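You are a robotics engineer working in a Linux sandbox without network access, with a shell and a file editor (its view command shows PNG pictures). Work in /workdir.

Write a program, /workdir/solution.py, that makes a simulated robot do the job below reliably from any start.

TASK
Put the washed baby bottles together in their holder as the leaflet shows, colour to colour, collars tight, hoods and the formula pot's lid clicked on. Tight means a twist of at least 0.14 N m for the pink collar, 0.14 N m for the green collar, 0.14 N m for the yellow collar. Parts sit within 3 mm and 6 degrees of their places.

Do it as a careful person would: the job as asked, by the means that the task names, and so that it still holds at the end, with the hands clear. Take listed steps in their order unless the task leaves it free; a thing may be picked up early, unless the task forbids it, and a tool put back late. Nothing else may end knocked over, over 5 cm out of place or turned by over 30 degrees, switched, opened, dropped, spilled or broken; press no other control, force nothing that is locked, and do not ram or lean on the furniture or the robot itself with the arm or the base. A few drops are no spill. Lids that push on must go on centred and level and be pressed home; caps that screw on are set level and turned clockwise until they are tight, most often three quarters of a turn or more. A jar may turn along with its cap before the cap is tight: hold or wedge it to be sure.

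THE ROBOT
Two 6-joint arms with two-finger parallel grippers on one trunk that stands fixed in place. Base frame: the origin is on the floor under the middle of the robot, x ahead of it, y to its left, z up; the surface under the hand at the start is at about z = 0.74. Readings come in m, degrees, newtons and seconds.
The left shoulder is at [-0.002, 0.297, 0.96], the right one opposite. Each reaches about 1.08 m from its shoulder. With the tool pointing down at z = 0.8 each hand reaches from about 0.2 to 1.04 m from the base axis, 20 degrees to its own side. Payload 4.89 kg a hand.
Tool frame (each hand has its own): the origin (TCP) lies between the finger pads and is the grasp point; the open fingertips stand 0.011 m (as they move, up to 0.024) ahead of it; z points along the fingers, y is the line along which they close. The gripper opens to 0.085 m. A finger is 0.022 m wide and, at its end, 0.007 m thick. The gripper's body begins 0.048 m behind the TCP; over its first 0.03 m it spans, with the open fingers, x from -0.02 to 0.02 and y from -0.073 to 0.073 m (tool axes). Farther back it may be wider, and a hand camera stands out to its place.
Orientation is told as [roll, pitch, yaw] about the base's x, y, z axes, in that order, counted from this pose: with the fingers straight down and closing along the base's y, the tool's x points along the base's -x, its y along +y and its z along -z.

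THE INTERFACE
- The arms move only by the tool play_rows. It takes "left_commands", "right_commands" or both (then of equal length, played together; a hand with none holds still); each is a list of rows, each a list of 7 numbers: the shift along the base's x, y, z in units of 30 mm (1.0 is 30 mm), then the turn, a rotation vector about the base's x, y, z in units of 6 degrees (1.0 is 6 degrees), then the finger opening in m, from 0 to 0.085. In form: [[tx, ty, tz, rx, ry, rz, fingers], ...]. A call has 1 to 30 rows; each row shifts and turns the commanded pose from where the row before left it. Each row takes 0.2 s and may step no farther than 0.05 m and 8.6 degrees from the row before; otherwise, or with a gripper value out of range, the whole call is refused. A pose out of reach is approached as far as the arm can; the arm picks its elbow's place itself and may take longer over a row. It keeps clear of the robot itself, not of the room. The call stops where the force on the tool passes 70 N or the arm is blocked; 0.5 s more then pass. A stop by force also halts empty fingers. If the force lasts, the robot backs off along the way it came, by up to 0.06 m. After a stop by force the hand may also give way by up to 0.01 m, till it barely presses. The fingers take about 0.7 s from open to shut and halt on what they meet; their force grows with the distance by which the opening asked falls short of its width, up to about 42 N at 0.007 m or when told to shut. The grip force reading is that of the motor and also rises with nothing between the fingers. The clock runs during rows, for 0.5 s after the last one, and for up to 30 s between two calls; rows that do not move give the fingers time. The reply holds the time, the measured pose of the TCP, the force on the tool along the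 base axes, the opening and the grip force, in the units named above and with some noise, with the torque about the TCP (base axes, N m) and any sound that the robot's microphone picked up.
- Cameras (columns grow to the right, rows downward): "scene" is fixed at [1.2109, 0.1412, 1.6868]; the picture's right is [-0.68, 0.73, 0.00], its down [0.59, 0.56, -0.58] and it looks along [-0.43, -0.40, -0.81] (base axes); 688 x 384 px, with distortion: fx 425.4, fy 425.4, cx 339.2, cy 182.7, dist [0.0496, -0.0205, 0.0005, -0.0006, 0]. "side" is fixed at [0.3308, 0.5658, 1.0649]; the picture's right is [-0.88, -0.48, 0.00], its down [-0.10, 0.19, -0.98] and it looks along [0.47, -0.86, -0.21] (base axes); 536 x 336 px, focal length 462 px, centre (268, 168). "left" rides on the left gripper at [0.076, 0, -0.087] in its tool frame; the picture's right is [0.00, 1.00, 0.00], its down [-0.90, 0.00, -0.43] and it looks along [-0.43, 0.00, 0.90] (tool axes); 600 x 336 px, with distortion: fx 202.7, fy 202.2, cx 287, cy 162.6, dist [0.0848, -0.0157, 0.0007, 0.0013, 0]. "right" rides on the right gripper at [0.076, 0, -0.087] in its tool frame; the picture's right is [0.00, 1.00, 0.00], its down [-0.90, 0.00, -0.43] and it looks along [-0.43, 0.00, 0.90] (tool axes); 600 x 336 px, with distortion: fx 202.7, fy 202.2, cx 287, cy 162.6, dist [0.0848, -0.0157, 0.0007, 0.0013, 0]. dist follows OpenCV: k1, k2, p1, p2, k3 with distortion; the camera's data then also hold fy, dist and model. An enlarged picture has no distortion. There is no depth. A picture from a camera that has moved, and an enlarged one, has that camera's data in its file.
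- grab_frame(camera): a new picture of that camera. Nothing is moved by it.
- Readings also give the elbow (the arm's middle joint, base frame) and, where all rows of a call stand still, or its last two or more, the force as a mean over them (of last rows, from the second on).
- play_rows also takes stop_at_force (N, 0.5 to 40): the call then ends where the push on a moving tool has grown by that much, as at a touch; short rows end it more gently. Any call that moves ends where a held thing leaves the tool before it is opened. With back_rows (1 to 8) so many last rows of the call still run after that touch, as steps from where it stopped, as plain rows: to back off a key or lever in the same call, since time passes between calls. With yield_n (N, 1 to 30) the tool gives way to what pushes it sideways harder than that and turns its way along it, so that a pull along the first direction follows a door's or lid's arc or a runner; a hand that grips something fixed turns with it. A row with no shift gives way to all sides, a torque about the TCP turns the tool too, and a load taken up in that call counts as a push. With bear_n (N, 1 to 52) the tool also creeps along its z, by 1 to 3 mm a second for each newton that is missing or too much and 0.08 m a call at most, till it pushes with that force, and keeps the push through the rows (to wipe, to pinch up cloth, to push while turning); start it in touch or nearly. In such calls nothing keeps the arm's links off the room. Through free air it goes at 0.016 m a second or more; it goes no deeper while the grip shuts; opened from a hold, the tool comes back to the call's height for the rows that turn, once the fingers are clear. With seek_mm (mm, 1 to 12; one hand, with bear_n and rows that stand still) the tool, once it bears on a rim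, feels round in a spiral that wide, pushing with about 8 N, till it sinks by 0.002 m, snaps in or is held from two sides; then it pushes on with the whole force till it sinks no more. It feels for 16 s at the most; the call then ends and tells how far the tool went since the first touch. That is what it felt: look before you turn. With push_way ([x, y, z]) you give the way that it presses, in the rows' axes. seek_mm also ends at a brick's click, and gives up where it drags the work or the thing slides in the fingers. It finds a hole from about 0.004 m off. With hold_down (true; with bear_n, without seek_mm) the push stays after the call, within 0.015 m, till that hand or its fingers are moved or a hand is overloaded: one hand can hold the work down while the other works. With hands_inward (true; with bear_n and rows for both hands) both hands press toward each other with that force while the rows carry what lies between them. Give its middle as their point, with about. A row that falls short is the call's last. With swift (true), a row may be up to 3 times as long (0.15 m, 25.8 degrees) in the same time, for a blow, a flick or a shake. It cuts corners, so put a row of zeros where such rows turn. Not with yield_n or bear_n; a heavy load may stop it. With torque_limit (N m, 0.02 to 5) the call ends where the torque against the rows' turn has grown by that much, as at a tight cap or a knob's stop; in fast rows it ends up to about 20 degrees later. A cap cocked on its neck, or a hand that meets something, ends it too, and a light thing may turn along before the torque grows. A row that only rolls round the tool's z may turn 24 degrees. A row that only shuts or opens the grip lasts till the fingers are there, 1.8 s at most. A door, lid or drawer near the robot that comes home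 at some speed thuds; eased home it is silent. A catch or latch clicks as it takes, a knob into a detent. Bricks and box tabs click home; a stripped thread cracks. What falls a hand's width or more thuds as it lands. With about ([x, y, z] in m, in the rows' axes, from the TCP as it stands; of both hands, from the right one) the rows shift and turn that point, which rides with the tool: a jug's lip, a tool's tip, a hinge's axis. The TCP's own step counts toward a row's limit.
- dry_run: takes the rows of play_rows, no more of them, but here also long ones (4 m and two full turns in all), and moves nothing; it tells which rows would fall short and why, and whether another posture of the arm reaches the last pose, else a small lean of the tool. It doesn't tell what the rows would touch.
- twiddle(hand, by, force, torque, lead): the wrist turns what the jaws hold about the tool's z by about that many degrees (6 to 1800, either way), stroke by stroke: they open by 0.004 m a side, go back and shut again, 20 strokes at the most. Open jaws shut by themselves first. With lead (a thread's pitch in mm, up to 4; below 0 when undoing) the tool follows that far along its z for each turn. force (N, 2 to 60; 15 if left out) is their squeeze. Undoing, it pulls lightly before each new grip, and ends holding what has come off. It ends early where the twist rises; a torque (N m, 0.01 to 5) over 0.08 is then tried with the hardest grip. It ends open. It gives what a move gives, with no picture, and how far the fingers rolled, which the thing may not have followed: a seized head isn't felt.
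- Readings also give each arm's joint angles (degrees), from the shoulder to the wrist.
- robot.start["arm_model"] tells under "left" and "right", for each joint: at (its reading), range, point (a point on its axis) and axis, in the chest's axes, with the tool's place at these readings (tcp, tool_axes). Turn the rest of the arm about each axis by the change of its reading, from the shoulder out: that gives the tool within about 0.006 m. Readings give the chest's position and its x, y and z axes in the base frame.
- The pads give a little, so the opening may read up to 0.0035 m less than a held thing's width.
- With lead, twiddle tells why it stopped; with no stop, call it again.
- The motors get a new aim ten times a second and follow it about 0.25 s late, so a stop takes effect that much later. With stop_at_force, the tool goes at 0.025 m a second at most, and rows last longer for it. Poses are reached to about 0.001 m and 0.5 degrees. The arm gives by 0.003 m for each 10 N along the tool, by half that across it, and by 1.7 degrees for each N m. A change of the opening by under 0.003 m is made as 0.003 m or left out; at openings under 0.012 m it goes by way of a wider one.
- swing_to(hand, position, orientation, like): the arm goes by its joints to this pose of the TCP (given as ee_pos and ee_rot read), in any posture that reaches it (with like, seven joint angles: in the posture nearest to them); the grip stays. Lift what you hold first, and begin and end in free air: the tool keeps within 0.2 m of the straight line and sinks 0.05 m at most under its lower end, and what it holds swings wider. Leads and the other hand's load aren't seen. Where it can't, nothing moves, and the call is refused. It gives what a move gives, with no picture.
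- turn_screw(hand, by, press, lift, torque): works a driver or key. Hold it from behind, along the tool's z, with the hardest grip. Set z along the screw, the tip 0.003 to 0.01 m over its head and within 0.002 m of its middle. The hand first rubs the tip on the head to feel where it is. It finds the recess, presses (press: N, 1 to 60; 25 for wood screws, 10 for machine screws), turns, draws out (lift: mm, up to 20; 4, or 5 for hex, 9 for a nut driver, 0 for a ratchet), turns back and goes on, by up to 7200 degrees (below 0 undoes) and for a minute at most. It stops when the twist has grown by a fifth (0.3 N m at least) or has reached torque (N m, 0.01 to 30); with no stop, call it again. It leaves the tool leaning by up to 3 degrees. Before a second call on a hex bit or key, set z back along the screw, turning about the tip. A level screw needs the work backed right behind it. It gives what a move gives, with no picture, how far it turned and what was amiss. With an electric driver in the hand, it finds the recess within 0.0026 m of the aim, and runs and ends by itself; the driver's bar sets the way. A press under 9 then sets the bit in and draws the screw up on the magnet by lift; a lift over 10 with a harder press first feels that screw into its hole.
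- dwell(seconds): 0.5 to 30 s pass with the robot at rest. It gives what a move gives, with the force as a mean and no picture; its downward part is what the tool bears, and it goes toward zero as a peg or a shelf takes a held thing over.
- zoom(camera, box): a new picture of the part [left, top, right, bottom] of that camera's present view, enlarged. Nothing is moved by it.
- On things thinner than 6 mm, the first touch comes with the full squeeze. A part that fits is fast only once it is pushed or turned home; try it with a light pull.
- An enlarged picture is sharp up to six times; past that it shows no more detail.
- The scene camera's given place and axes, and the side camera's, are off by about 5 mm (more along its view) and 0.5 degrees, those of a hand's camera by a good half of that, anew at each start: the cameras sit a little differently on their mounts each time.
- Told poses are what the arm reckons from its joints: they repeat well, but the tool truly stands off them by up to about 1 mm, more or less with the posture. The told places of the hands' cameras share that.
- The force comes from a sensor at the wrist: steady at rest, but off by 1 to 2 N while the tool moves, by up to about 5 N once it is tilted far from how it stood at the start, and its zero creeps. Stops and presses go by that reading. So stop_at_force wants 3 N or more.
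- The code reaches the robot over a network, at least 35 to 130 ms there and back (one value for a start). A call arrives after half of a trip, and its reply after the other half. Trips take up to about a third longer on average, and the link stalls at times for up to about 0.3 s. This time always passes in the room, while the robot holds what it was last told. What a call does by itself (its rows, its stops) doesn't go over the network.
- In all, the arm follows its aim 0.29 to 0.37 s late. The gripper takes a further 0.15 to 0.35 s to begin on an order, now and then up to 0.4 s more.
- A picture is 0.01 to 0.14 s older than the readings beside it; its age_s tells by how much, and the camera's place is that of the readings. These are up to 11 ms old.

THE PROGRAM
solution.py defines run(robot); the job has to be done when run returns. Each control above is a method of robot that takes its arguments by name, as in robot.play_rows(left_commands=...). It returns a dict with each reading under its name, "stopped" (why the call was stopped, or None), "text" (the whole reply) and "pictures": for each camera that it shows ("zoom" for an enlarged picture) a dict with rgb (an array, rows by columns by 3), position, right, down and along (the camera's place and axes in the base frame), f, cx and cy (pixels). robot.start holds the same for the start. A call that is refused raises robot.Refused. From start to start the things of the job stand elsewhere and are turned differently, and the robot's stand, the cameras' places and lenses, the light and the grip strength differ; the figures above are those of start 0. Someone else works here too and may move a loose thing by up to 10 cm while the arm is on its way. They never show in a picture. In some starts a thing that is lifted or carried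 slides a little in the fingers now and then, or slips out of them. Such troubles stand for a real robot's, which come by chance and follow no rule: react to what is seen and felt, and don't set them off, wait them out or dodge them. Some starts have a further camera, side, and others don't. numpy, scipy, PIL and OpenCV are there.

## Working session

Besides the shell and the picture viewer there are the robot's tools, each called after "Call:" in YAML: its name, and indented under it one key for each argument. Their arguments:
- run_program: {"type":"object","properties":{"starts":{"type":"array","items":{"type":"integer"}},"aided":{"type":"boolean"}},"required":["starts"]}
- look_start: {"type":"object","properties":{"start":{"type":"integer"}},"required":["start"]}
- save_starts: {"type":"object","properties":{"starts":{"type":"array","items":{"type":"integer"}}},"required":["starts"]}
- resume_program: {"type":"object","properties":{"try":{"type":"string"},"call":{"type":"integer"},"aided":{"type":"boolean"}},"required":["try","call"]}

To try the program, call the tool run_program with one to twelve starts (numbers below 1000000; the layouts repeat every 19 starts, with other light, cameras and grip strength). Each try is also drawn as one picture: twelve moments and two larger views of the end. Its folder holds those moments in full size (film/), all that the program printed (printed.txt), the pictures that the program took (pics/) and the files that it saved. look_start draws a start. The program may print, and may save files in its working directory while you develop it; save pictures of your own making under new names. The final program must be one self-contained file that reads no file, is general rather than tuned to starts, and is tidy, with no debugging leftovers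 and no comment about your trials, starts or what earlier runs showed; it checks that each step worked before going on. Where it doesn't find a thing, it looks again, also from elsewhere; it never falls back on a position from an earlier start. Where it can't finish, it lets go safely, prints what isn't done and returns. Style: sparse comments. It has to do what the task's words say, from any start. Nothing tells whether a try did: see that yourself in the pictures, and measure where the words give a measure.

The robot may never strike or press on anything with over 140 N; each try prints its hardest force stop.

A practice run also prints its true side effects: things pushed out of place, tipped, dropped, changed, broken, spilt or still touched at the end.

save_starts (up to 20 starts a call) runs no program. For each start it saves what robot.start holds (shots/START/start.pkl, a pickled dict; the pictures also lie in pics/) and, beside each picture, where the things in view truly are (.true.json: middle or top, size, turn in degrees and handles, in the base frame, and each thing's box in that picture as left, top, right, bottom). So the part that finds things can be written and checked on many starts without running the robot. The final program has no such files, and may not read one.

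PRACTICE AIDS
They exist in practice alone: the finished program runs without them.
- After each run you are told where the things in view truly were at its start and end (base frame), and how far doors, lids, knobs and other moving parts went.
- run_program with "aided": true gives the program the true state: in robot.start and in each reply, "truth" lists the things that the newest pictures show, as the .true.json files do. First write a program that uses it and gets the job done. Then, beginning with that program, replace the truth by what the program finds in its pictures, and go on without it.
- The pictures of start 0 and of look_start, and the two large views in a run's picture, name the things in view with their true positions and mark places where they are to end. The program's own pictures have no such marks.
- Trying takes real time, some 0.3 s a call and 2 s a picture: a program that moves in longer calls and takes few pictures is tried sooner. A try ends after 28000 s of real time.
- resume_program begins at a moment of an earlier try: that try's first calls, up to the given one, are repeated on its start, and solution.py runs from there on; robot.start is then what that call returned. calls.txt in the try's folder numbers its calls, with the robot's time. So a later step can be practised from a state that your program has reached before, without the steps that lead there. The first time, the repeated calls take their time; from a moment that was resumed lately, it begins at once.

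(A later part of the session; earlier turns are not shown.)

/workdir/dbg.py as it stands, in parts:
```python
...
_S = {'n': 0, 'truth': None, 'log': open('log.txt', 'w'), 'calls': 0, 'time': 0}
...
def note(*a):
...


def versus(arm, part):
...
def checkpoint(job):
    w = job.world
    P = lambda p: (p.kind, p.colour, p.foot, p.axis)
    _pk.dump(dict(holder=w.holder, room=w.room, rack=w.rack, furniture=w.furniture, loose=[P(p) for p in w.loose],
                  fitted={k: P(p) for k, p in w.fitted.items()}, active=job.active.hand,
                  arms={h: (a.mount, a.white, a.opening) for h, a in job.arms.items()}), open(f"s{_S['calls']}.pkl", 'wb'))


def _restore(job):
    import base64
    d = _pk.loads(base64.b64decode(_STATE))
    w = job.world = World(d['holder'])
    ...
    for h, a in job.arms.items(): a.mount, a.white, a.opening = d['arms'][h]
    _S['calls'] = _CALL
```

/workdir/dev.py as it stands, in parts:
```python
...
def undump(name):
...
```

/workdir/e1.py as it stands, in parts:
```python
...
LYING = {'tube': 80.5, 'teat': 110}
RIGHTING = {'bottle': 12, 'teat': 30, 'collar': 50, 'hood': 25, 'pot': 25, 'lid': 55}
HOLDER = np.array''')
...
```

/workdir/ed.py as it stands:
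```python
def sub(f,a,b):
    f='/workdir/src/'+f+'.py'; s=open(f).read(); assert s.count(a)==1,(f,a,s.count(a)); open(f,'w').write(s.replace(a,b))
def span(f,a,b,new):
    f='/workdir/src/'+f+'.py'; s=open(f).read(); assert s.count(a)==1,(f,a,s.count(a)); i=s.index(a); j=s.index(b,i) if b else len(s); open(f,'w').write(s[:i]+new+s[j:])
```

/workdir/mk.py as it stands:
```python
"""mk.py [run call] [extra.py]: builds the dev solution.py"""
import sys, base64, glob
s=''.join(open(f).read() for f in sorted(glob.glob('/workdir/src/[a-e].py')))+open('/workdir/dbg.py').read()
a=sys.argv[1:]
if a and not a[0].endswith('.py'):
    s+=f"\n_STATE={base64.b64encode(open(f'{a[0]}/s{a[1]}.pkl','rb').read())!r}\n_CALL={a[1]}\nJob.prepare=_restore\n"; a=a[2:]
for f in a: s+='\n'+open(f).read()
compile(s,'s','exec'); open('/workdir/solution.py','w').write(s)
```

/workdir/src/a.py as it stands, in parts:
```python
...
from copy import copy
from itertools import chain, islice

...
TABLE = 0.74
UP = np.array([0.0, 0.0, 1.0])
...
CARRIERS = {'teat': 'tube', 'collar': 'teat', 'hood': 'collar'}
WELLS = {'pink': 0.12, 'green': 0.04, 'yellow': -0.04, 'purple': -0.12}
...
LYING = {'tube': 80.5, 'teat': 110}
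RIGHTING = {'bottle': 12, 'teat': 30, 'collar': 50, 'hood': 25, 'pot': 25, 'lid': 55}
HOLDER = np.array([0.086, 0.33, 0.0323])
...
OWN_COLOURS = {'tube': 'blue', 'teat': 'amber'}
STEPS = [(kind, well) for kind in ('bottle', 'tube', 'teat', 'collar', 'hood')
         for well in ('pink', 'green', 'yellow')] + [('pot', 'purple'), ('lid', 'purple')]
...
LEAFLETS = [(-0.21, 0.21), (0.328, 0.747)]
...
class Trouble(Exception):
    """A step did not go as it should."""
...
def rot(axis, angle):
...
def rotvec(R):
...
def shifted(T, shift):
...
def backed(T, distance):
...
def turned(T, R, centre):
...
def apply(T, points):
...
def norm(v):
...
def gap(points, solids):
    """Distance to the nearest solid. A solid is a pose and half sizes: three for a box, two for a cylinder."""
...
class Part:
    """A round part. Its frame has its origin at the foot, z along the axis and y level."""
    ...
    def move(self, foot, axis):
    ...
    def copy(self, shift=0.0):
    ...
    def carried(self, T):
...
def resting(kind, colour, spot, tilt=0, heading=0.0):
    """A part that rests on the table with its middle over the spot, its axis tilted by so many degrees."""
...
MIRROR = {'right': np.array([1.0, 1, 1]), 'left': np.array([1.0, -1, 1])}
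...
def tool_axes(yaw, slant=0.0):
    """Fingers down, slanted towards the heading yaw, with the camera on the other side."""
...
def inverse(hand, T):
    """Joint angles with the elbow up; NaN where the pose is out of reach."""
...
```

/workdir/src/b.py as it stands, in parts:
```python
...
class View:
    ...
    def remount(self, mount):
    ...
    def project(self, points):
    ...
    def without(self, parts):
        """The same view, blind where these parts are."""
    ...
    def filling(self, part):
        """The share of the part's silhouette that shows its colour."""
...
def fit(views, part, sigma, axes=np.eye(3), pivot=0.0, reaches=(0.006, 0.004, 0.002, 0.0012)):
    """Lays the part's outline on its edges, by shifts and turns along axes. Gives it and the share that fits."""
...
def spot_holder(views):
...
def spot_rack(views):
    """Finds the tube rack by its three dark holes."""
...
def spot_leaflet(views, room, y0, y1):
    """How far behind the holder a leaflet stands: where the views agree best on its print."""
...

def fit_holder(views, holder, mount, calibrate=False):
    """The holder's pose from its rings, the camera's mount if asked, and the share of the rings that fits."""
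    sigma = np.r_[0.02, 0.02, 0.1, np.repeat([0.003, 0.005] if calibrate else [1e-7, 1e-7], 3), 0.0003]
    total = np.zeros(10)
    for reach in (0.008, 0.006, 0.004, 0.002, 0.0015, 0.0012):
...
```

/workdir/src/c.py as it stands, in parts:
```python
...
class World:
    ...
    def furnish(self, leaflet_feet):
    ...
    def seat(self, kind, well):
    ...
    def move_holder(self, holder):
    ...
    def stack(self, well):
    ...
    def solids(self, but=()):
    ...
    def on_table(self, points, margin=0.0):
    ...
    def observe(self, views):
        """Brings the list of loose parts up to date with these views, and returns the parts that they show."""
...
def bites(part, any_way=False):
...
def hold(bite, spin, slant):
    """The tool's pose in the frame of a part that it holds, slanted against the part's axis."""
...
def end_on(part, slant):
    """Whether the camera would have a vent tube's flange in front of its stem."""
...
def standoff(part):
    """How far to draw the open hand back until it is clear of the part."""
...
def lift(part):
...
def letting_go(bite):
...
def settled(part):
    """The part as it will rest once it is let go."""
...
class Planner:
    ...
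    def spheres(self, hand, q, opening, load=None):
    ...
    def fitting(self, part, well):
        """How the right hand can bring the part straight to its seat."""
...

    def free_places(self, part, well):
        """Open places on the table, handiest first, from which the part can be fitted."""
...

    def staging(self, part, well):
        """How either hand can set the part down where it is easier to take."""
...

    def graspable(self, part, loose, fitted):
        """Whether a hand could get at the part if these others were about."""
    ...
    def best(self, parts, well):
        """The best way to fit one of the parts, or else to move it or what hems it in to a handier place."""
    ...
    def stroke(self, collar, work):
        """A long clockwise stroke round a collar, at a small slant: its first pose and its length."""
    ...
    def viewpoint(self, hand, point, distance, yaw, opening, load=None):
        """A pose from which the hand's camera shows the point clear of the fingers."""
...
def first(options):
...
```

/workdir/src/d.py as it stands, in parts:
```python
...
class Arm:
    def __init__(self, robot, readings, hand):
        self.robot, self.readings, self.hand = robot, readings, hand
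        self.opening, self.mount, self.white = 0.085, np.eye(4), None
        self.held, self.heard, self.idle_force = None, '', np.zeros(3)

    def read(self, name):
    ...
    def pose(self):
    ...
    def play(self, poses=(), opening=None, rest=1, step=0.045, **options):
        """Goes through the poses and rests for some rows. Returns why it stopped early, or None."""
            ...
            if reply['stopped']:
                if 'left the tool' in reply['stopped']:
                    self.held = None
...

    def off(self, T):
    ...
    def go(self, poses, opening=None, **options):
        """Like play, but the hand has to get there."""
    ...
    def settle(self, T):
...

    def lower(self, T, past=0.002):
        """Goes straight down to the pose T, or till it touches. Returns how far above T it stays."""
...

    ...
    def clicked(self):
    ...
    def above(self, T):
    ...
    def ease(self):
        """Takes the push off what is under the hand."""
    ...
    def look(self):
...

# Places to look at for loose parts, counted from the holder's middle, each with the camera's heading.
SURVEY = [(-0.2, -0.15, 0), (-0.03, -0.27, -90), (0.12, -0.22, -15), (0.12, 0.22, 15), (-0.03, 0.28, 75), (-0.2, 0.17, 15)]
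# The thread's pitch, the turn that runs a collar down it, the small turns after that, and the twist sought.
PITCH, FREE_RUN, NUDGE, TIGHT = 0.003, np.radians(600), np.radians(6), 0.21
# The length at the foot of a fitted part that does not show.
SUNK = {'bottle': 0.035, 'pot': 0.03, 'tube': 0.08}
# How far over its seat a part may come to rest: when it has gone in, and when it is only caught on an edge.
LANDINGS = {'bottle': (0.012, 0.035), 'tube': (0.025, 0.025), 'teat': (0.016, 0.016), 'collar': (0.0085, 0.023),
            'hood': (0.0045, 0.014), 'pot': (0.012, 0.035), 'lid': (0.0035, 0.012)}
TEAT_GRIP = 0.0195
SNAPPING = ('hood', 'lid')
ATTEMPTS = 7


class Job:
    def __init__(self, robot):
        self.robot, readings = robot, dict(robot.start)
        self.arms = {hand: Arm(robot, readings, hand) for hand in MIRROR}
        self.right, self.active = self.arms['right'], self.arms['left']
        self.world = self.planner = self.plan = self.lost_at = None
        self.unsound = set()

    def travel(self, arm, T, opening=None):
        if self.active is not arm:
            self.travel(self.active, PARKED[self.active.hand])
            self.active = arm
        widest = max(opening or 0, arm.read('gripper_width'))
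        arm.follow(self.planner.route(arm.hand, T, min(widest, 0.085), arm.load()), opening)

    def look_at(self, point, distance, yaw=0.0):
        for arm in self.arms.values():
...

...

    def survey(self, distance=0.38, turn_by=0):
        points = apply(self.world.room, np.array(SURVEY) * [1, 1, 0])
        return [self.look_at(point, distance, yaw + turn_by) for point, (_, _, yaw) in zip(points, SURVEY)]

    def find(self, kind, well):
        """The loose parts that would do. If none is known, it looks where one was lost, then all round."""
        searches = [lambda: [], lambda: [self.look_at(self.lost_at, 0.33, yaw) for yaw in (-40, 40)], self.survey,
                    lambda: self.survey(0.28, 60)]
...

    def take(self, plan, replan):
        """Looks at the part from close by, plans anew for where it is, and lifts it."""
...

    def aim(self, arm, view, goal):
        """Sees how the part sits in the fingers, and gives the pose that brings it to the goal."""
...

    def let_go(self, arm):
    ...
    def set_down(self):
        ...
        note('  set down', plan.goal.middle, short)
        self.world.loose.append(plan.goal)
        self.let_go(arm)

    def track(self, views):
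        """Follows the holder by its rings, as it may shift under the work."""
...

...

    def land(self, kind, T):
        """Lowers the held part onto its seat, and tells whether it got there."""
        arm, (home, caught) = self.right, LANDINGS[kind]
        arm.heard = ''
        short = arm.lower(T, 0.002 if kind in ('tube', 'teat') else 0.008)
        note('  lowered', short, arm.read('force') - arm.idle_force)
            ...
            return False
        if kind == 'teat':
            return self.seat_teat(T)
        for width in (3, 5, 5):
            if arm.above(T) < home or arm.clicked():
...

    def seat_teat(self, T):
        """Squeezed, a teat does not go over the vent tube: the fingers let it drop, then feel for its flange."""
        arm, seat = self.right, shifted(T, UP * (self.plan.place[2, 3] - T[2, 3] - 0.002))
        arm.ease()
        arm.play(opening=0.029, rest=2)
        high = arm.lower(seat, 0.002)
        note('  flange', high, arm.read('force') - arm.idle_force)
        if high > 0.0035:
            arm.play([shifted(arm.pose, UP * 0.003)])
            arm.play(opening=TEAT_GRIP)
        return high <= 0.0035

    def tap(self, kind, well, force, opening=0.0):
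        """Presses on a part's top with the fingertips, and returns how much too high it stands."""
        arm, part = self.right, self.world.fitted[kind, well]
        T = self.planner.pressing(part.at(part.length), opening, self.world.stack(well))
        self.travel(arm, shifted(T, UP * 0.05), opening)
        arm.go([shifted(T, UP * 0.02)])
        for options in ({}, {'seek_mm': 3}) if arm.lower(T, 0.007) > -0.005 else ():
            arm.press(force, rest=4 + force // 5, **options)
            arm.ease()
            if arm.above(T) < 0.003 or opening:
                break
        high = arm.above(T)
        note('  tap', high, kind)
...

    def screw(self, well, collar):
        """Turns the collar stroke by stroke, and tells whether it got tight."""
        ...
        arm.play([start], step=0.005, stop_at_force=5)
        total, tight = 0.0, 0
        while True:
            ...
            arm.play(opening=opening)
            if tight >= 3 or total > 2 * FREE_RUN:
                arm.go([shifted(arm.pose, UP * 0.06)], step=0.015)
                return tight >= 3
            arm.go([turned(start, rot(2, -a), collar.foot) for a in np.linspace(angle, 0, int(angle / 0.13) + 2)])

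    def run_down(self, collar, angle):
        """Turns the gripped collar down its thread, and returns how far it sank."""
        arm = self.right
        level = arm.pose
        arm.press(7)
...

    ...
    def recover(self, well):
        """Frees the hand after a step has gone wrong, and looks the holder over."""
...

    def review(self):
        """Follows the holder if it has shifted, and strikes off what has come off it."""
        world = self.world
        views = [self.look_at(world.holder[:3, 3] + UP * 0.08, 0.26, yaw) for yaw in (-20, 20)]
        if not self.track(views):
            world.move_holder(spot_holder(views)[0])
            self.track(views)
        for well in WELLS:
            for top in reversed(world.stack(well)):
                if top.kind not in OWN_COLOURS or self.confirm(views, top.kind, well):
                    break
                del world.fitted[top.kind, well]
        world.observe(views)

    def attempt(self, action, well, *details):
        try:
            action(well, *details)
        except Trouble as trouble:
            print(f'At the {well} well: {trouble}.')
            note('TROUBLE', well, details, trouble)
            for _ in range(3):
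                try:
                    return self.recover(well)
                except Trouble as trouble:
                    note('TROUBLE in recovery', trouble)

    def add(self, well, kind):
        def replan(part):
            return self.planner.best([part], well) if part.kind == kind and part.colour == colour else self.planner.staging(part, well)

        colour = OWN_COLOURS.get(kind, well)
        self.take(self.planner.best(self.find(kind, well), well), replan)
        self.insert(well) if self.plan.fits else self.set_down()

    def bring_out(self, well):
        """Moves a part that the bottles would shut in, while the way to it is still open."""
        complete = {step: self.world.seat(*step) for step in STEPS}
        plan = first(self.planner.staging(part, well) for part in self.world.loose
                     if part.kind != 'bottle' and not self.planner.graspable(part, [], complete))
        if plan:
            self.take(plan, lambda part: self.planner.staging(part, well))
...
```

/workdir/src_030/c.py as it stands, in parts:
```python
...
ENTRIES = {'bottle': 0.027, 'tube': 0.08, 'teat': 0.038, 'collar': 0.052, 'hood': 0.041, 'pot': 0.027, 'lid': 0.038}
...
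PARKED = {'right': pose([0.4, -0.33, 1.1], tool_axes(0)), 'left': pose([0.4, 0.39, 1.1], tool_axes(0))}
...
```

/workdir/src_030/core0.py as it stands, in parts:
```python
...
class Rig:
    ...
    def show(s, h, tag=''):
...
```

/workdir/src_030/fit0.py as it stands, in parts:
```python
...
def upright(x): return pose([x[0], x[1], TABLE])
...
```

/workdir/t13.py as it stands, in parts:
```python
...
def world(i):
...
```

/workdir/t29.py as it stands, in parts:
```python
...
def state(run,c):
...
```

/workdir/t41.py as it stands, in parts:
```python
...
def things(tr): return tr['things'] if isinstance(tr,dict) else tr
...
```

```bash
cd /workdir; cat > t43.py <<'E'
"""fallen parts at random places: can they be planned?"""
from t13 import *
rng=np.random.default_rng(int(sys.argv[1]))
for kind in sys.argv[2:]:
    out=[]; t=time.time()
    for n in range(16):
        i=rng.integers(19); w=world(i); Q={h:inverse(h,PARKED[h]) for h in MIRROR}; pl=Planner(w,lambda h:Q[h])
        inv=kind.endswith('!'); kd=kind.rstrip('!'); well='purple' if kd in('pot','lid') else 'green'
        for k,wl in STEPS:
            g=w.seat(k,wl); w.loose.remove([p for p in w.loose if (p.kind,p.colour)==(k,g.colour)][0])
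            if (k,wl)==(kd,well): break
            w.fitted[k,wl]=g
        while True:
            spot=apply(w.room,np.array([[rng.uniform(-0.28,0.13),rng.uniform(-0.3,0.25),0]]))[0]
            p=resting(kd,g.colour,spot,180 if inv else LYING.get(kd,90),rng.uniform(0,6.28))
            if gap(apply(p.frame,p.spheres()[:,:3]),w.solids()).min()>0.012: break
        w.loose.append(p); s=''
        for _ in range(5):
            try: P=pl.best([p],well)
            except Trouble: s+='X'+str((spot-w.room[:3,3])[:2].round(2))+'g'*pl.graspable(p,[],w.fitted); break
            if P.fits: s+='.'; break
            w.loose.remove(P.part); g=settled(P.goal); w.loose.append(g); s+=P.hand[0]+('%d'%round(np.degrees(P.goal.tilt)) if P.part is p else 'n')
            if P.part is p: p=g
        out.append(s)
    print(kind,'%.0fs'%(time.time()-t),' '.join(out),flush=True)
E
(python t43.py 0 bottle teat hood collar\! lid\! > v/o0.txt 2>&1 &  python t43.py 1 tube pot collar hood\! pot\! > v/o1.txt 2>&1; wait); tail -n 8 v/o0.txt v/o1.txt
```

```text
Still running in the background as job /tmp/bash_jobs.1000/006bc2159877 (pid 5942).
```

```bash
cd /workdir; sleep 240; tail -n 8 v/o0.txt v/o1.txt
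```

```text
==> v/o0.txt <==
bottle 202s X[ 0.05 -0.3 ]g r0. r0. r0. r0. r0. X[ 0.12 -0.29]g X[-0.08 -0.17]g X[ 0.11 -0.28]g r0. r0. r0. r12. r12. r0. r0.
teat 425s X[-0.07 -0.25]g r30. X[-0.   -0.19] l30. l30. r30. X[0.03 0.2 ]g X[-0.09 -0.02]g X[-0.04 -0.19]g r30. r30. r30. l30. r30. X[-0.11 -0.  ]g X[-0.11 -0.3 ]g
hood 68s r0. r25. r0. r25. r25. X[-0.04 -0.28]g r0. r25. r25. r25. r0. r0. r25. r0. r0. r0.

==> v/o1.txt <==
tube 2s r80. r80. r80. . r80. r80. . r80. r80. r80. r80. r80. r80. r80. r80. .
pot 66s r25. r0. X[-0.06 -0.19] r0. r0. r25. r0. r0. r25. r25. r0. r0. r0. X[ 0.07 -0.23]g r25. r0.
collar 4s r50. r0. r0. r0. r0. r0. r0. r50. r50. r0. r0. r0. r50. r0. r50. r0.
hood! 7s r90r0. r90r0. r90r0. r90r0. r90r0. r90r0. r90r0. r90r0. r90r0. r90r0. r90r0. r90r0. r90r0. r90r0. r90r0. r90r0.
pot! 7s r90r0. r90r0. r90r0. r90r0. r90r0. r90r0. r90r0. r90r0. r90r0. r90r0. r90r0. r90r0. r90r0. r90r0. r90r0. r90r0.
```

```bash
cd /workdir; pkill -f t43.py; cat > e5.py <<'E'
from ed import *
span('c','''    def free_places(self''','''    def staging(''','''    def open_spots(self, part):
        """Places on the table with room round them, handiest first."""
        x, y = np.meshgrid(np.arange(0.36, 0.92, 0.02), np.arange(-0.5, 0.2, 0.02))
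        spots = np.c_[x.ravel(), y.ravel(), np.full(x.size, TABLE + 0.01)]
        spots = spots[self.world.on_table(spots, 0.07)]
        room = gap(spots, self.world.solids([part]))
        merit = np.where(room > 0.045, np.minimum(room, 0.09) - 0.08 * norm(spots[:, :2] - [0.58, -0.15]), -np.inf)
        while np.isfinite(merit.max()):
            spot = spots[np.argmax(merit)]
            merit[norm(spots - spot) < 0.05] = -np.inf
            yield spot

    def handy(self, part, well):
        """Whether the right hand could fit the part from where it rests, or else set it upright."""
        if part.kind != 'tube' and part.tilt > 1:
            goals = [resting(part.kind, part.colour, part.middle, tilt, part.heading) for tilt in (0, RIGHTING[part.kind])]
            return self.plan('right', part, bites(part)[0], goals) is not None
        plan = self.fitting(part, well)
        return plan is not None and not end_on(part, plan.slant)

    def free_places(self, part, well):
        """Ways to set the part down that bring it a step nearer to being fitted."""
        kind, lying = part.kind, LYING.get(part.kind, 90)
        tilts = [lying] if kind == 'tube' or part.axis[2] < -0.7 else [0, RIGHTING[kind], lying] if part.tilt > 1 else [0]
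        spots, solids = list(islice(self.open_spots(part), 10)), self.world.solids([part])
        for tilt, spot in product(tilts, spots):
            if tilt == lying or self.handy(resting(kind, part.colour, spot), well):
                for heading in np.radians((180, 135, 225, 90, 270, 45, 315, 0) if tilt else [0]):
                    goal = resting(kind, part.colour, spot, tilt, heading)
                    clear = gap(apply(goal.frame, goal.spheres()[:, :3]), solids).min() > 0.025
                    if clear and (tilt != lying or self.handy(goal, well)):
                        yield goal

''')
sub('a','import chain, islice','import chain, islice, product')
sub('a',"'collar': 50, 'hood': 25, 'pot': 25, 'lid': 55}","'collar': 35, 'hood': 25, 'pot': 25, 'lid': 35}")
E
python e5.py; (timeout 550 python t43.py 0 bottle teat hood > v/o0.txt 2>&1 &  timeout 550 python t43.py 1 tube pot collar lid collar\! lid\! hood\! pot\! > v/o1.txt 2>&1; wait); tail -n 8 v/o0.txt v/o1.txt
```

```text
==> v/o0.txt <==
bottle 13s r90r0. r0. r0. r0. r0. r0. r90r0. r90r0. r90r0. r0. r0. r0. r12. r12. r0. r0.
teat 36s r110r30. r30. r110r30. r110r30. r110r30. r30. r110r30. r110r30. r110r30. r30. r30. r30. r110r30. r30. r110r30. r110r30.
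hood 13s r0. r90r0. r0. r25. r25. r90r0. r0. r25. r25. r25. r0. r0. r25. r0. r0. r0.

==> v/o1.txt <==
tube 2s r80. r80. r80. . r80. r80. . r80. r80. r80. r80. r80. r80. r80. r80. .
pot 12s r25. r0. r90r0. r0. r0. r25. r0. r0. r25. r25. r0. r0. r0. r90r0. r25. r0.
collar 7s r35. r0. r0. r0. r0. r0. r0. r35. r35. r0. r0. r0. r35. r0. r35. r0.
lid 12s r35. r35. r0. r0. r35. r35. r35. r35. r35. r0. r0. r0. r35. r35. r0. r35.
collar! 55s r90r0. r90r0. r90r0. r90r0. X[-0.02 -0.19]g r90r0. r90r0. r90r0. r90r0. r90r0. r90r0. r90r0. r90r0. r90r0. r90r0. r90r0.
lid! 36s r90r0. r90r0. r90r0. r90r0. r90r0. r90r0. r90r0. r90r0. r90r0. r90r0. r90r0. r90r0. r90r0. r90r0. r90r0. r90r0.
hood! 17s r90r0. r90r0. X[0.05 0.19] r90r0. r90r0. r90r0. r90r0. r90r0. r90r0. r90r0. r90r0. r90r0. r90r0. r90r0. r90r0. r90r0.
pot! 9s r90r0. r90r0. r90r0. r90r0. r90r0. r90r0. r90r0. r90r0. r90r0. r90r0. r90r0. r90r0. r90r0. r90r0. r90r0. r90r0.
```

```bash
cd /workdir; cat > t44.py <<'E'
from t41 import *
import collections
D=collections.defaultdict(list)
for f in sorted(glob.glob('runs/030*/log.txt')+glob.glob('runs/029*/log.txt')):
    run=f.split('/')[1]; L=open(f).read().splitlines(); seen=set(); cnt=0
    for a,b in zip(L,L[1:]):
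        if 'TROUBLE' in a and b.split()[1]=='track' or 'set down' in a and b.split()[1]=='track':
            c,k=map(int,b.split()[0].split('/v'))
            if not glob.glob(f'runs/{run}/s{c}.pkl') or float(b.split()[2])<0.5: continue
            w=state(run,c); key=len(w.fitted)
            if key in seen: continue
            seen.add(key)
            V=[undump(f'runs/{run}/v{j}.pkl') for j in (k-1,k)]; tr=things(V[1][3])+things(V[0][3]); V=[v[0][0] for v in V]
            for well in WELLS:
                steps=[s for s in STEPS if s[1]==well]; n=sum(s in w.fitted for s in steps)
                for s in steps[max(0,n-1):n+1]:
                    p=w.fitted.get(s) or w.seat(*s); shown=Part(p.kind,p.colour,p.foot,hidden=SUNK.get(p.kind,0.0))
                    q,share=fit(V,shown,[0.0005,0.0005,0,0,0,0],reaches=(0.003,0.002,0.0012))
                    there=any(NAMES.get(t['name'])==(p.kind,p.colour) and norm(np.array(t['centre'])-p.middle)<0.009 for t in tr)
                    top=Part(p.kind,p.colour,q.foot,hidden=max(SUNK.get(p.kind,0),p.length-0.02))
                    D[p.kind,there].append((round(float(share),2),round(float(min(v.filling(top) for v in V)),2),run[4:]))
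for k in sorted(D):
    a=np.array([x[:2] for x in D[k]]); print(k,len(a),'share',np.percentile(a[:,0],[0,10,50,90,100]).round(2),'fill',np.percentile(a[:,1],[0,10,50,90,100]).round(2))
E
python t44.py
```

```text
('bottle', False) 3 share [0.05 0.1  0.29 0.31 0.32] fill [0.12 0.12 0.14 0.16 0.16]
('bottle', True) 12 share [0.43 0.43 0.48 0.49 0.62] fill [0.84 0.84 0.87 0.95 0.97]
('collar', False) 14 share [0.07 0.07 0.08 0.17 0.29] fill [0.27 0.27 0.29 0.34 0.89]
('collar', True) 7 share [0.41 0.43 0.58 0.61 0.62] fill [0.54 0.56 0.6  0.99 0.99]
('hood', False) 7 share [0.09 0.1  0.16 0.17 0.18] fill [0.09 0.1  0.21 0.51 0.52]
('hood', True) 7 share [0.55 0.57 0.66 0.71 0.72] fill [0.87 0.91 0.97 0.97 0.98]
('lid', False) 1 share [0.07 0.07 0.07 0.07 0.07] fill [0.11 0.11 0.11 0.11 0.11]
('pot', False) 29 share [0.04 0.04 0.05 0.06 0.06] fill [0.08 0.1  0.1  0.11 0.12]
('teat', False) 44 share [0.   0.   0.   0.02 0.04] fill [0. 0. 0. 0. 0.]
('teat', True) 14 share [0.47 0.79 0.88 0.93 0.93] fill [0.85 0.86 0.88 0.94 0.94]
('tube', False) 12 share [0. 0. 0. 0. 0.] fill [0. 0. 0. 0. 0.]
('tube', True) 44 share [0.63 0.66 0.86 0.99 1.  ] fill [0.78 0.82 0.88 0.91 0.94]
```

```bash
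cd /workdir; cat > e6.py <<'E'
from ed import *
sub('b','''def fit_holder(views, holder, mount, calibrate=False):
    """The holder's pose from its rings, the camera's mount if asked, and the share of the rings that fits."""
    sigma = np.r_[0.02, 0.02, 0.1, np.repeat([0.003, 0.005] if calibrate else [1e-7, 1e-7], 3), 0.0003]
''','''def fit_holder(views, holder, mount, find_holder=True, find_mount=False):
    """The holder's pose and the camera's mount from the holder's rings, and the share of the rings that fits."""
    sigma = np.r_[np.array([0.02, 0.02, 0.1]) * find_holder, np.repeat([0.003, 0.005], 3) * find_mount, 0.0003] + 1e-7
''')
sub('d','''        self.opening, self.mount, self.white = 0.085, np.eye(4), None
''','''        self.opening, self.mount, self.calibrated, self.white = 0.085, np.eye(4), False, None
''')
sub('d','''                if 'left the tool' in reply['stopped']:''','''                if self.held and 'left the tool' in reply['stopped']:''')
sub('d','''    def lower(self, T, past''','''    def grip(self, opening=0.0):
        if self.play(opening=opening):
            self.play()

    def lower(self, T, past''')
span('d','''# Places to look at''','''    def travel(''','''# Places to look at for loose parts, counted from the holder's middle, each with the camera's heading.
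SURVEY = [(-0.2, -0.15, 0), (-0.03, -0.27, -90), (0.12, -0.22, -15), (0.12, 0.22, 15), (-0.03, 0.28, 75), (-0.2, 0.17, 15)]
LOOKOUTS = [('left', PARKED['left']), ('right', PARKED['right']), ('right', pose([0.6, -0.15, 1.13], tool_axes(0)))]
# The thread's pitch, the turn that runs a collar down it, the small turns after that, and the twist sought.
PITCH, FREE_RUN, NUDGE, TIGHT = 0.003, np.radians(600), np.radians(6), 0.21
# The length at the foot of a fitted part that does not show.
SUNK = {'bottle': 0.035, 'pot': 0.03, 'tube': 0.08}
# How far over its seat a part may come to rest: when it has gone in, and when it is only caught on an edge.
LANDINGS = {'bottle': (0.012, 0.035), 'tube': (0.025, 0.025), 'collar': (0.0085, 0.023), 'hood': (0.0045, 0.014),
            'pot': (0.012, 0.035), 'lid': (0.0035, 0.012)}
# Finger openings for a teat: to carry it, to leave it round enough to centre itself, and to let it drop.
TEAT_FIRM, TEAT_LIGHT, TEAT_FREE = 0.0195, 0.0228, 0.029
TEAT_SEARCH = 0.0022 * np.array([(0, 0, 0), (1, 0, 0), (-1, 0, 0), (0, 1, 0), (0, -1, 0), (1, 1, 0), (-1, -1, 0),
                                 (1, -1, 0), (-1, 1, 0)])
SNAPPING = ('hood', 'lid')
ATTEMPTS = 9


class Job:
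    def __init__(self, robot):
        self.robot, readings = robot, dict(robot.start)
        self.arms = {hand: Arm(robot, readings, hand) for hand in MIRROR}
        self.right, self.active = self.arms['right'], self.arms['left']
        self.world = self.planner = self.plan = self.lost_at = None
        self.done = set()

''')
span('d','''    def look_at(self''','''    def survey(''','''    def look_at(self, point, distance, yaw, hands=('right',)):
        for hand in hands:
            T = self.planner.viewpoint(hand, point, distance, np.radians(yaw), 0.085)
            if T is not None:
                self.travel(self.arms[hand], T, 0.085)
                return self.arms[hand].look()
        raise Trouble('a place cannot be looked at')

    def spot(self):
        """Finds the holder roughly, if need be with the arms out of the way."""
        views, lookouts = [View(picture) for picture in self.robot.start['pictures'].values()], list(LOOKOUTS)
        while True:
            holder, score = spot_holder(views)
            note('spot', holder[:2, 3], score)
            if score > 0.55:
                return holder
            if not lookouts:
                raise Trouble('the holder is nowhere to be seen')
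            hand, T = lookouts.pop(0)
            self.arms[hand].go([T])
            views += [self.arms[hand].look(), View(self.robot.grab_frame(camera='scene')['pictures']['scene'])]

    def calibrate(self, arm):
        """Learns from the holder's rings how the arm's camera sits on the hand, and returns the views taken."""
        world, leading = self.world, arm is self.right
        for _ in range(3):
            views = []
            for y, distance, yaw in ((0, 0.33, 0), (0.03, 0.2, -80), (-0.03, 0.2, 80), (0, 0.22, 0)):
                views.append(self.look_at(apply(world.holder, np.array([[0, y, HOLDER[2]]]))[0], distance, yaw, [arm.hand]))
                if leading and len(views) == 1:
                    world.holder = spot_holder(views)[0]
            bare = [view.without(world.fitted.values()) for view in views]
            holder, mount, share = fit_holder(bare, world.holder, np.eye(4), find_holder=leading, find_mount=True)
            note('holder', arm.hand, holder[:2, 3], share, mount[:3, 3], rotvec(mount[:3, :3]))
            if share > (0.8 if leading else 0.5):
                world.holder, arm.mount, arm.calibrated = holder, mount, True
                for view in views:
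                    view.remount(mount)
                return views
        raise Trouble('the holder cannot be measured')

    def prepare(self):
        world = self.world = World(self.spot())
        self.planner = Planner(world, lambda hand: self.arms[hand].joints)
        views = self.calibrate(self.right)
        world.room = world.holder
        views += self.survey()
        world.furnish([spot_leaflet(views, world.room, *ends) for ends in LEAFLETS])
        world.rack = spot_rack(views)[0]
        world.observe(views)

''')
sub('d','distance, yaw + turn_by) for','distance, yaw + turn_by, MIRROR) for')
sub('d','self.look_at(self.lost_at, 0.33, yaw) for','self.look_at(self.lost_at, 0.33, yaw, MIRROR) for')
span('d','''    def take(self''','''    def aim(''','''    def approach(self, plan, replan):
        """Looks at the part from close by, and plans anew for where it is, till the hand stands ready over it."""
        for looks in range(4):
            arm, near = self.arms[plan.hand], backed(plan.grasp, standoff(plan.part))
            if looks and arm.off(near) < 0.012:
                arm.go([near], plan.bite.opening)
                break
            if not arm.calibrated:
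                self.calibrate(arm)
            self.travel(arm, near, plan.bite.opening)
            if looks == 3:
                break
            self.lost_at = plan.part.middle
            same = [part for part in self.world.observe([arm.look()])
                    if (part.kind, part.colour) == (plan.part.kind, plan.part.colour) and norm(part.middle - self.lost_at) < 0.03]
            if not same:
                self.world.loose = [part for part in self.world.loose if part is not plan.part]
                raise Trouble('the part is not where it was')
            plan = replan(same[0])
            if plan is None or plan.part is not same[0]:
                raise Trouble('the part is hemmed in')
        return plan

    def take(self, plan):
        arm, part, bite = self.arms[plan.hand], plan.part, plan.bite
        note('take', plan.hand, part.kind, part.colour, part.middle, part.certainty, versus(arm, part), 'open', bite.opening, 'slant', np.degrees(plan.slant), plan.fits, bite.skew or '')
        arm.play([plan.grasp], step=0.005, stop_at_force=5)
        if arm.off(plan.grasp) > 0.004:
            raise Trouble('the fingers met something')
        arm.settle(plan.grasp)
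        arm.grip(TEAT_FIRM if part.kind == 'teat' else 0.0)
        note('  width', arm.read('gripper_width'), arm.read('grasp_force'))
        width = TEAT_FIRM + 0.002 if part.kind == 'teat' else max(bite.width - 0.001, 0.0055)
        if abs(arm.read('gripper_width') - width) > 0.0045 or arm.read('grasp_force') < 2:
            raise Trouble('the fingers did not close on the part')
        self.world.loose.remove(part)
        swing = np.linalg.inv(hold(letting_go(bite), 0, plan.slant)) @ hold(bite, 0, plan.slant)
        self.plan, arm.held = plan, part.carried(swing @ np.linalg.inv(plan.grasp))
        arm.go([shifted(plan.grasp, UP * lift(part))], step=0.01, rest=0)

''')
sub('d','self.world.loose.append(plan.goal)','self.world.loose.append(settled(plan.goal))')
span('d','''    def track(self''','''    def land(''','''    def track(self, views, guess=None):
        """Follows the holder by its rings, as it may shift under the work."""
        world, held = self.world, [self.right.held.carried(self.right.pose)] if self.right.held else []
        bare = [view.without([*world.fitted.values(), *held]) for view in views]
        holder, _, share = fit_holder(bare, world.holder if guess is None else guess, self.right.mount)
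        note('  track', share, 1000 * (holder - world.holder)[:2, 3])
        if share > 0.5:
            world.move_holder(holder)
        return share > 0.5

    def confirm(self, views, part, least_share=0.3):
        """Tells whether a part on top of its stack is there, and notes just where."""
        shown = Part(part.kind, part.colour, part.foot, hidden=SUNK.get(part.kind, 0.0))
        seen, share = fit(views, shown, [0.0005, 0.0005, 0, 0, 0, 0], reaches=(0.003, 0.002, 0.0012))
        if share > 0.2 or least_share < 0.35: note('  confirm', part.kind, share, 1000 * (seen.foot - part.foot)[:2], versus(None, seen))
        if share > least_share and norm(seen.foot - part.foot) < 0.004:
            part.move(seen.foot, UP)
        return share > least_share

    def insert(self, well):
        arm, kind = self.right, self.plan.part.kind
        self.travel(arm, shifted(self.plan.place, UP * (ENTRIES[kind] + 0.03)))
        view = arm.look()
        if not self.track([view]) and kind != 'tube':
            raise Trouble('the holder is not where it was')
        if kind == 'teat' and not self.confirm([view.without([arm.held.carried(arm.pose)])], self.world.fitted['tube', well]):
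            raise Trouble('the vent tube is not in its bottle')
        goal = self.world.seat(kind, well)
        T = self.aim(arm, view, goal)
        arm.go([shifted(T, UP * (ENTRIES[kind] + 0.006))])
        arm.settle(shifted(T, UP * (ENTRIES[kind] + 0.006)))
        if not (self.seat_teat(T) if kind == 'teat' else self.land(kind, T)):
            arm.go([shifted(arm.pose, UP * (ENTRIES[kind] + 0.02 - arm.above(T)))], step=0.01)
            raise Trouble('the part does not go into its place')
        if kind == 'collar':
            goal.move(np.append(arm.held.carried(arm.pose).foot[:2], goal.foot[2]), UP)
        self.world.fitted[kind, well] = goal
        self.let_go(arm)

    def finish(self, kind, well):
        """Makes fast a part that has been let go on its seat, and checks it."""
        arm, high = self.right, 0.0
        if kind == 'tube' or kind in SNAPPING and not arm.clicked():
            high = self.tap(kind, well, 5 if kind == 'tube' else 32)
        if kind == 'collar':
            self.screw(well)
            high = self.tap(kind, well, 4, 0.033)
        if high < -0.005:
            del self.world.fitted[kind, well]
            raise Trouble('the part has come off')
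        if high > (0.0015 if kind in SNAPPING else 0.003) and not (kind in SNAPPING and arm.clicked()):
            raise Trouble('the part stands too high')
        if kind in CARRIERS.values():
            view = arm.look()
            self.track([view])
            if not self.confirm([view], self.world.fitted[kind, well]) and kind != 'collar':
                raise Trouble('the part did not stay in its place')
        self.done.add((kind, well))

''')
sub('d','''        arm.heard = ''
        short = arm.lower(T, 0.002 if kind in ('tube', 'teat') else 0.008)''','''        short = arm.lower(T, 0.002 if kind == 'tube' else 0.008)''')
sub('d','''        if kind == 'teat':
            return self.seat_teat(T)
''','')
span('d','''    def seat_teat(''','''    def tap(''','''    def seat_teat(self, T):
        """Squeezed, a teat does not go over the vent tube: the fingers slacken, let it drop, and feel for its flange."""
        arm, level = self.right, shifted(T, UP * (self.plan.place[2, 3] - T[2, 3]))
        if arm.lower(shifted(T, UP * 0.014), 0) > 0.004:
            return False
        arm.held = None
        for k, shift in enumerate(TEAT_SEARCH):
            if k:
                arm.go([shifted(arm.pose, UP * 0.003)])
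            arm.grip(TEAT_LIGHT)
            if k:
                arm.go([shifted(arm.pose, UP * (0.014 - arm.above(level))), shifted(level, shift + UP * 0.014)], step=0.003)
            w = arm.read('gripper_width')
            low = arm.lower(shifted(level if k else T, shift))
            note('  lowered', low, w)
            arm.ease()
            arm.play(opening=TEAT_FREE, rest=2)
            high = arm.lower(shifted(level, shift), 0.004)
            note('  flange', high + 0.002, k, arm.read('force') - arm.idle_force)
            if high < 0.0015:
                break
        return True

''')
span('d','''    def screw(self''','''        total, tight = 0.0, 0''','''    def screw(self, well):
        """Turns the collar stroke by stroke till it is tight."""
        collar = self.world.fitted['collar', well].copy(UP * PITCH * FREE_RUN / (2 * np.pi))
        arm, opening = self.right, bites(collar)[1].opening
        start, length = self.planner.stroke(collar, self.world.stack(well))
        self.travel(arm, backed(start, 0.055), opening)
        arm.play([start], step=0.005, stop_at_force=5)
        if arm.off(start) > 0.004:
            raise Trouble('the fingers met something')
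''')
span('d','''            if tight >= 3 or total''','''    def run_down(''','''            arm.go([turned(start, rot(2, -a), collar.foot) for a in np.linspace(angle, 0, int(angle / 0.13) + 2)])
        arm.go([backed(start, 0.055)], step=0.015)
        if tight < 3:
            raise Trouble('the collar does not get tight')

''')
sub('d','''        while True:
            arm.settle(start)''','''        while tight < 3 and total < 2 * FREE_RUN:
            arm.settle(start)''')
span('d','''    def review(self''',None,'''    def review(self):
        """Follows the holder if it has shifted, and notes what has dropped into its place or come off."""
        world = self.world
        views = [self.look_at(world.holder[:3, 3] + UP * 0.08, 0.26, yaw) for yaw in (-20, 20)]
        if not self.track(views) and not self.track(views, spot_holder(views)[0]):
            raise Trouble('the holder is not where it was')
        for well in WELLS:
            due = first(world.seat(*step) for step in STEPS if step[1] == well and step not in world.fitted)
            if due and self.confirm(views, due, 0.4):
                world.fitted[due.kind, well] = due
            for top in reversed(world.stack(well)):
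                if top.kind not in OWN_COLOURS or self.confirm(views, top):
                    break
                del world.fitted[top.kind, well]
        self.done &= set(world.fitted)
        world.observe(views)

    def attempt(self, action, well, *details):
        try:
            return action(well, *details)
        except Trouble as trouble:
            print(f'At the {well} well: {trouble}.')
            note('TROUBLE', well, details, trouble)
        for _ in range(3):
            try:
                return self.recover(well)
            except Trouble as trouble:
                print(f'While putting that right: {trouble}.')
                note('TROUBLE in recovery', trouble)
        if self.active.held:
            raise Trouble('a part cannot be put down')

    def add(self, well, kind):
        def replan(part):
            wanted = (part.kind, part.colour) == (kind, OWN_COLOURS.get(kind, well))
            return self.planner.best([part], well) if wanted else self.planner.staging(part, well)

        self.right.heard = ''
        if (kind, well) not in self.world.fitted:
            self.take(self.approach(self.planner.best(self.find(kind, well), well), replan))
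            if not self.plan.fits:
                return self.set_down()
            self.right.heard = ''
            self.insert(well)
        self.finish(kind, well)

    def bring_out(self, well):
        """Moves a part that the bottles would shut in, while the way to it is still open."""
        complete = {step: self.world.seat(*step) for step in STEPS}
        plan = first(self.planner.staging(part, well) for part in self.world.loose
                     if part.kind != 'bottle' and not self.planner.graspable(part, [], complete))
        if plan:
            self.take(self.approach(plan, lambda part: self.planner.staging(part, well)))
            self.set_down()

    def work(self):
        for _ in range(3):
            self.attempt(self.bring_out, 'green')
        tries = Counter()
        while True:
            stuck = {well for kind, well in STEPS if tries[kind, well] >= ATTEMPTS and (kind, well) not in self.done}
            step = first(step for step in STEPS if step not in self.done and step[1] not in stuck)
            if step is None:
                return
            tries[step] += 1
            checkpoint(self)
            self.attempt(self.add, *step[::-1])

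    def stand_clear(self):
        """Lets down whatever is still held, and takes the hand away from the work."""
        arm = self.active
        if arm.held:
            arm.lower(shifted(arm.pose, UP * (TABLE - arm.pose[2, 3])))
            self.let_go(arm)
        if self.planner:
            self.travel(arm, PARKED[arm.hand])


def run(robot):
    job = Job(robot)
    for stages in ((job.prepare, job.work), (job.stand_clear,)):
        try:
            for stage in stages:
                stage()
        except Trouble as trouble:
            print(f'Stopping: {trouble}.')
    left = [f'{kind} in the {well} well' for kind, well in STEPS if (kind, well) not in job.done]
    print('Not done: ' + ', '.join(left) + '.' if left else 'The bottles and the pot are put together.')
''')
sub('d','''        if not (self.seat_teat(T) if kind == 'teat' else self.land(kind, T)):''','''        if not (self.seat_teat(T) if kind == 'teat' else self.land(kind, T)):''')
E
python e6.py; python - <<'E'
s=open('/workdir/dbg.py').read()
s=s.replace("active=job.active.hand,","active=job.active.hand, done=job.done,")
s=s.replace("    _S['calls'] = _CALL","    for a in job.arms.values(): a.calibrated = not np.allclose(a.mount, np.eye(4))\n    job.done = d.get('done', set(w.fitted))\n    _S['calls'] = _CALL")
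open('/workdir/dbg.py','w').write(s)
E
python mk.py; cat > t45.py <<'E'
from dev import *
import glob
for i in sorted(int(f.split('/')[1]) for f in glob.glob('shots/*/start.pkl')):
    s=start(i); V=[View(p) for p in s['pictures'].values()]; H,sc=spot_holder(V)
    for v in V:
        c=v.project(apply(H,np.array([(x,y,z) for x in(-.06,.06) for y in(-.18,.18) for z in(0,.04)]))).astype(np.int32)
        m=cv2.fillConvexPoly(np.zeros_like(v.open),cv2.convexHull(c),1); v.chroma[m>0]=0
    print(i,round(sc,2),round(spot_holder(V)[1],2),end=' | ')
E
python t45.py
```

```text
0 0.83 0.15 | 1 0.89 0.17 | 2 0.85 0.16 | 3 0.84 0.16 | 4 0.9 0.16 | 5 0.92 0.15 | 6 0.9 0.15 | 7 0.78 0.18 | 8 0.89 0.14 | 9 0.91 0.18 | 10 0.9 0.15 | 11 0.87 0.14 | 12 0.9 0.16 | 13 0.87 0.16 | 14 0.89 0.17 | 15 0.89 0.14 | 16 0.9 0.16 | 17 0.9 0.17 | 18 0.86 0.15 | 
```

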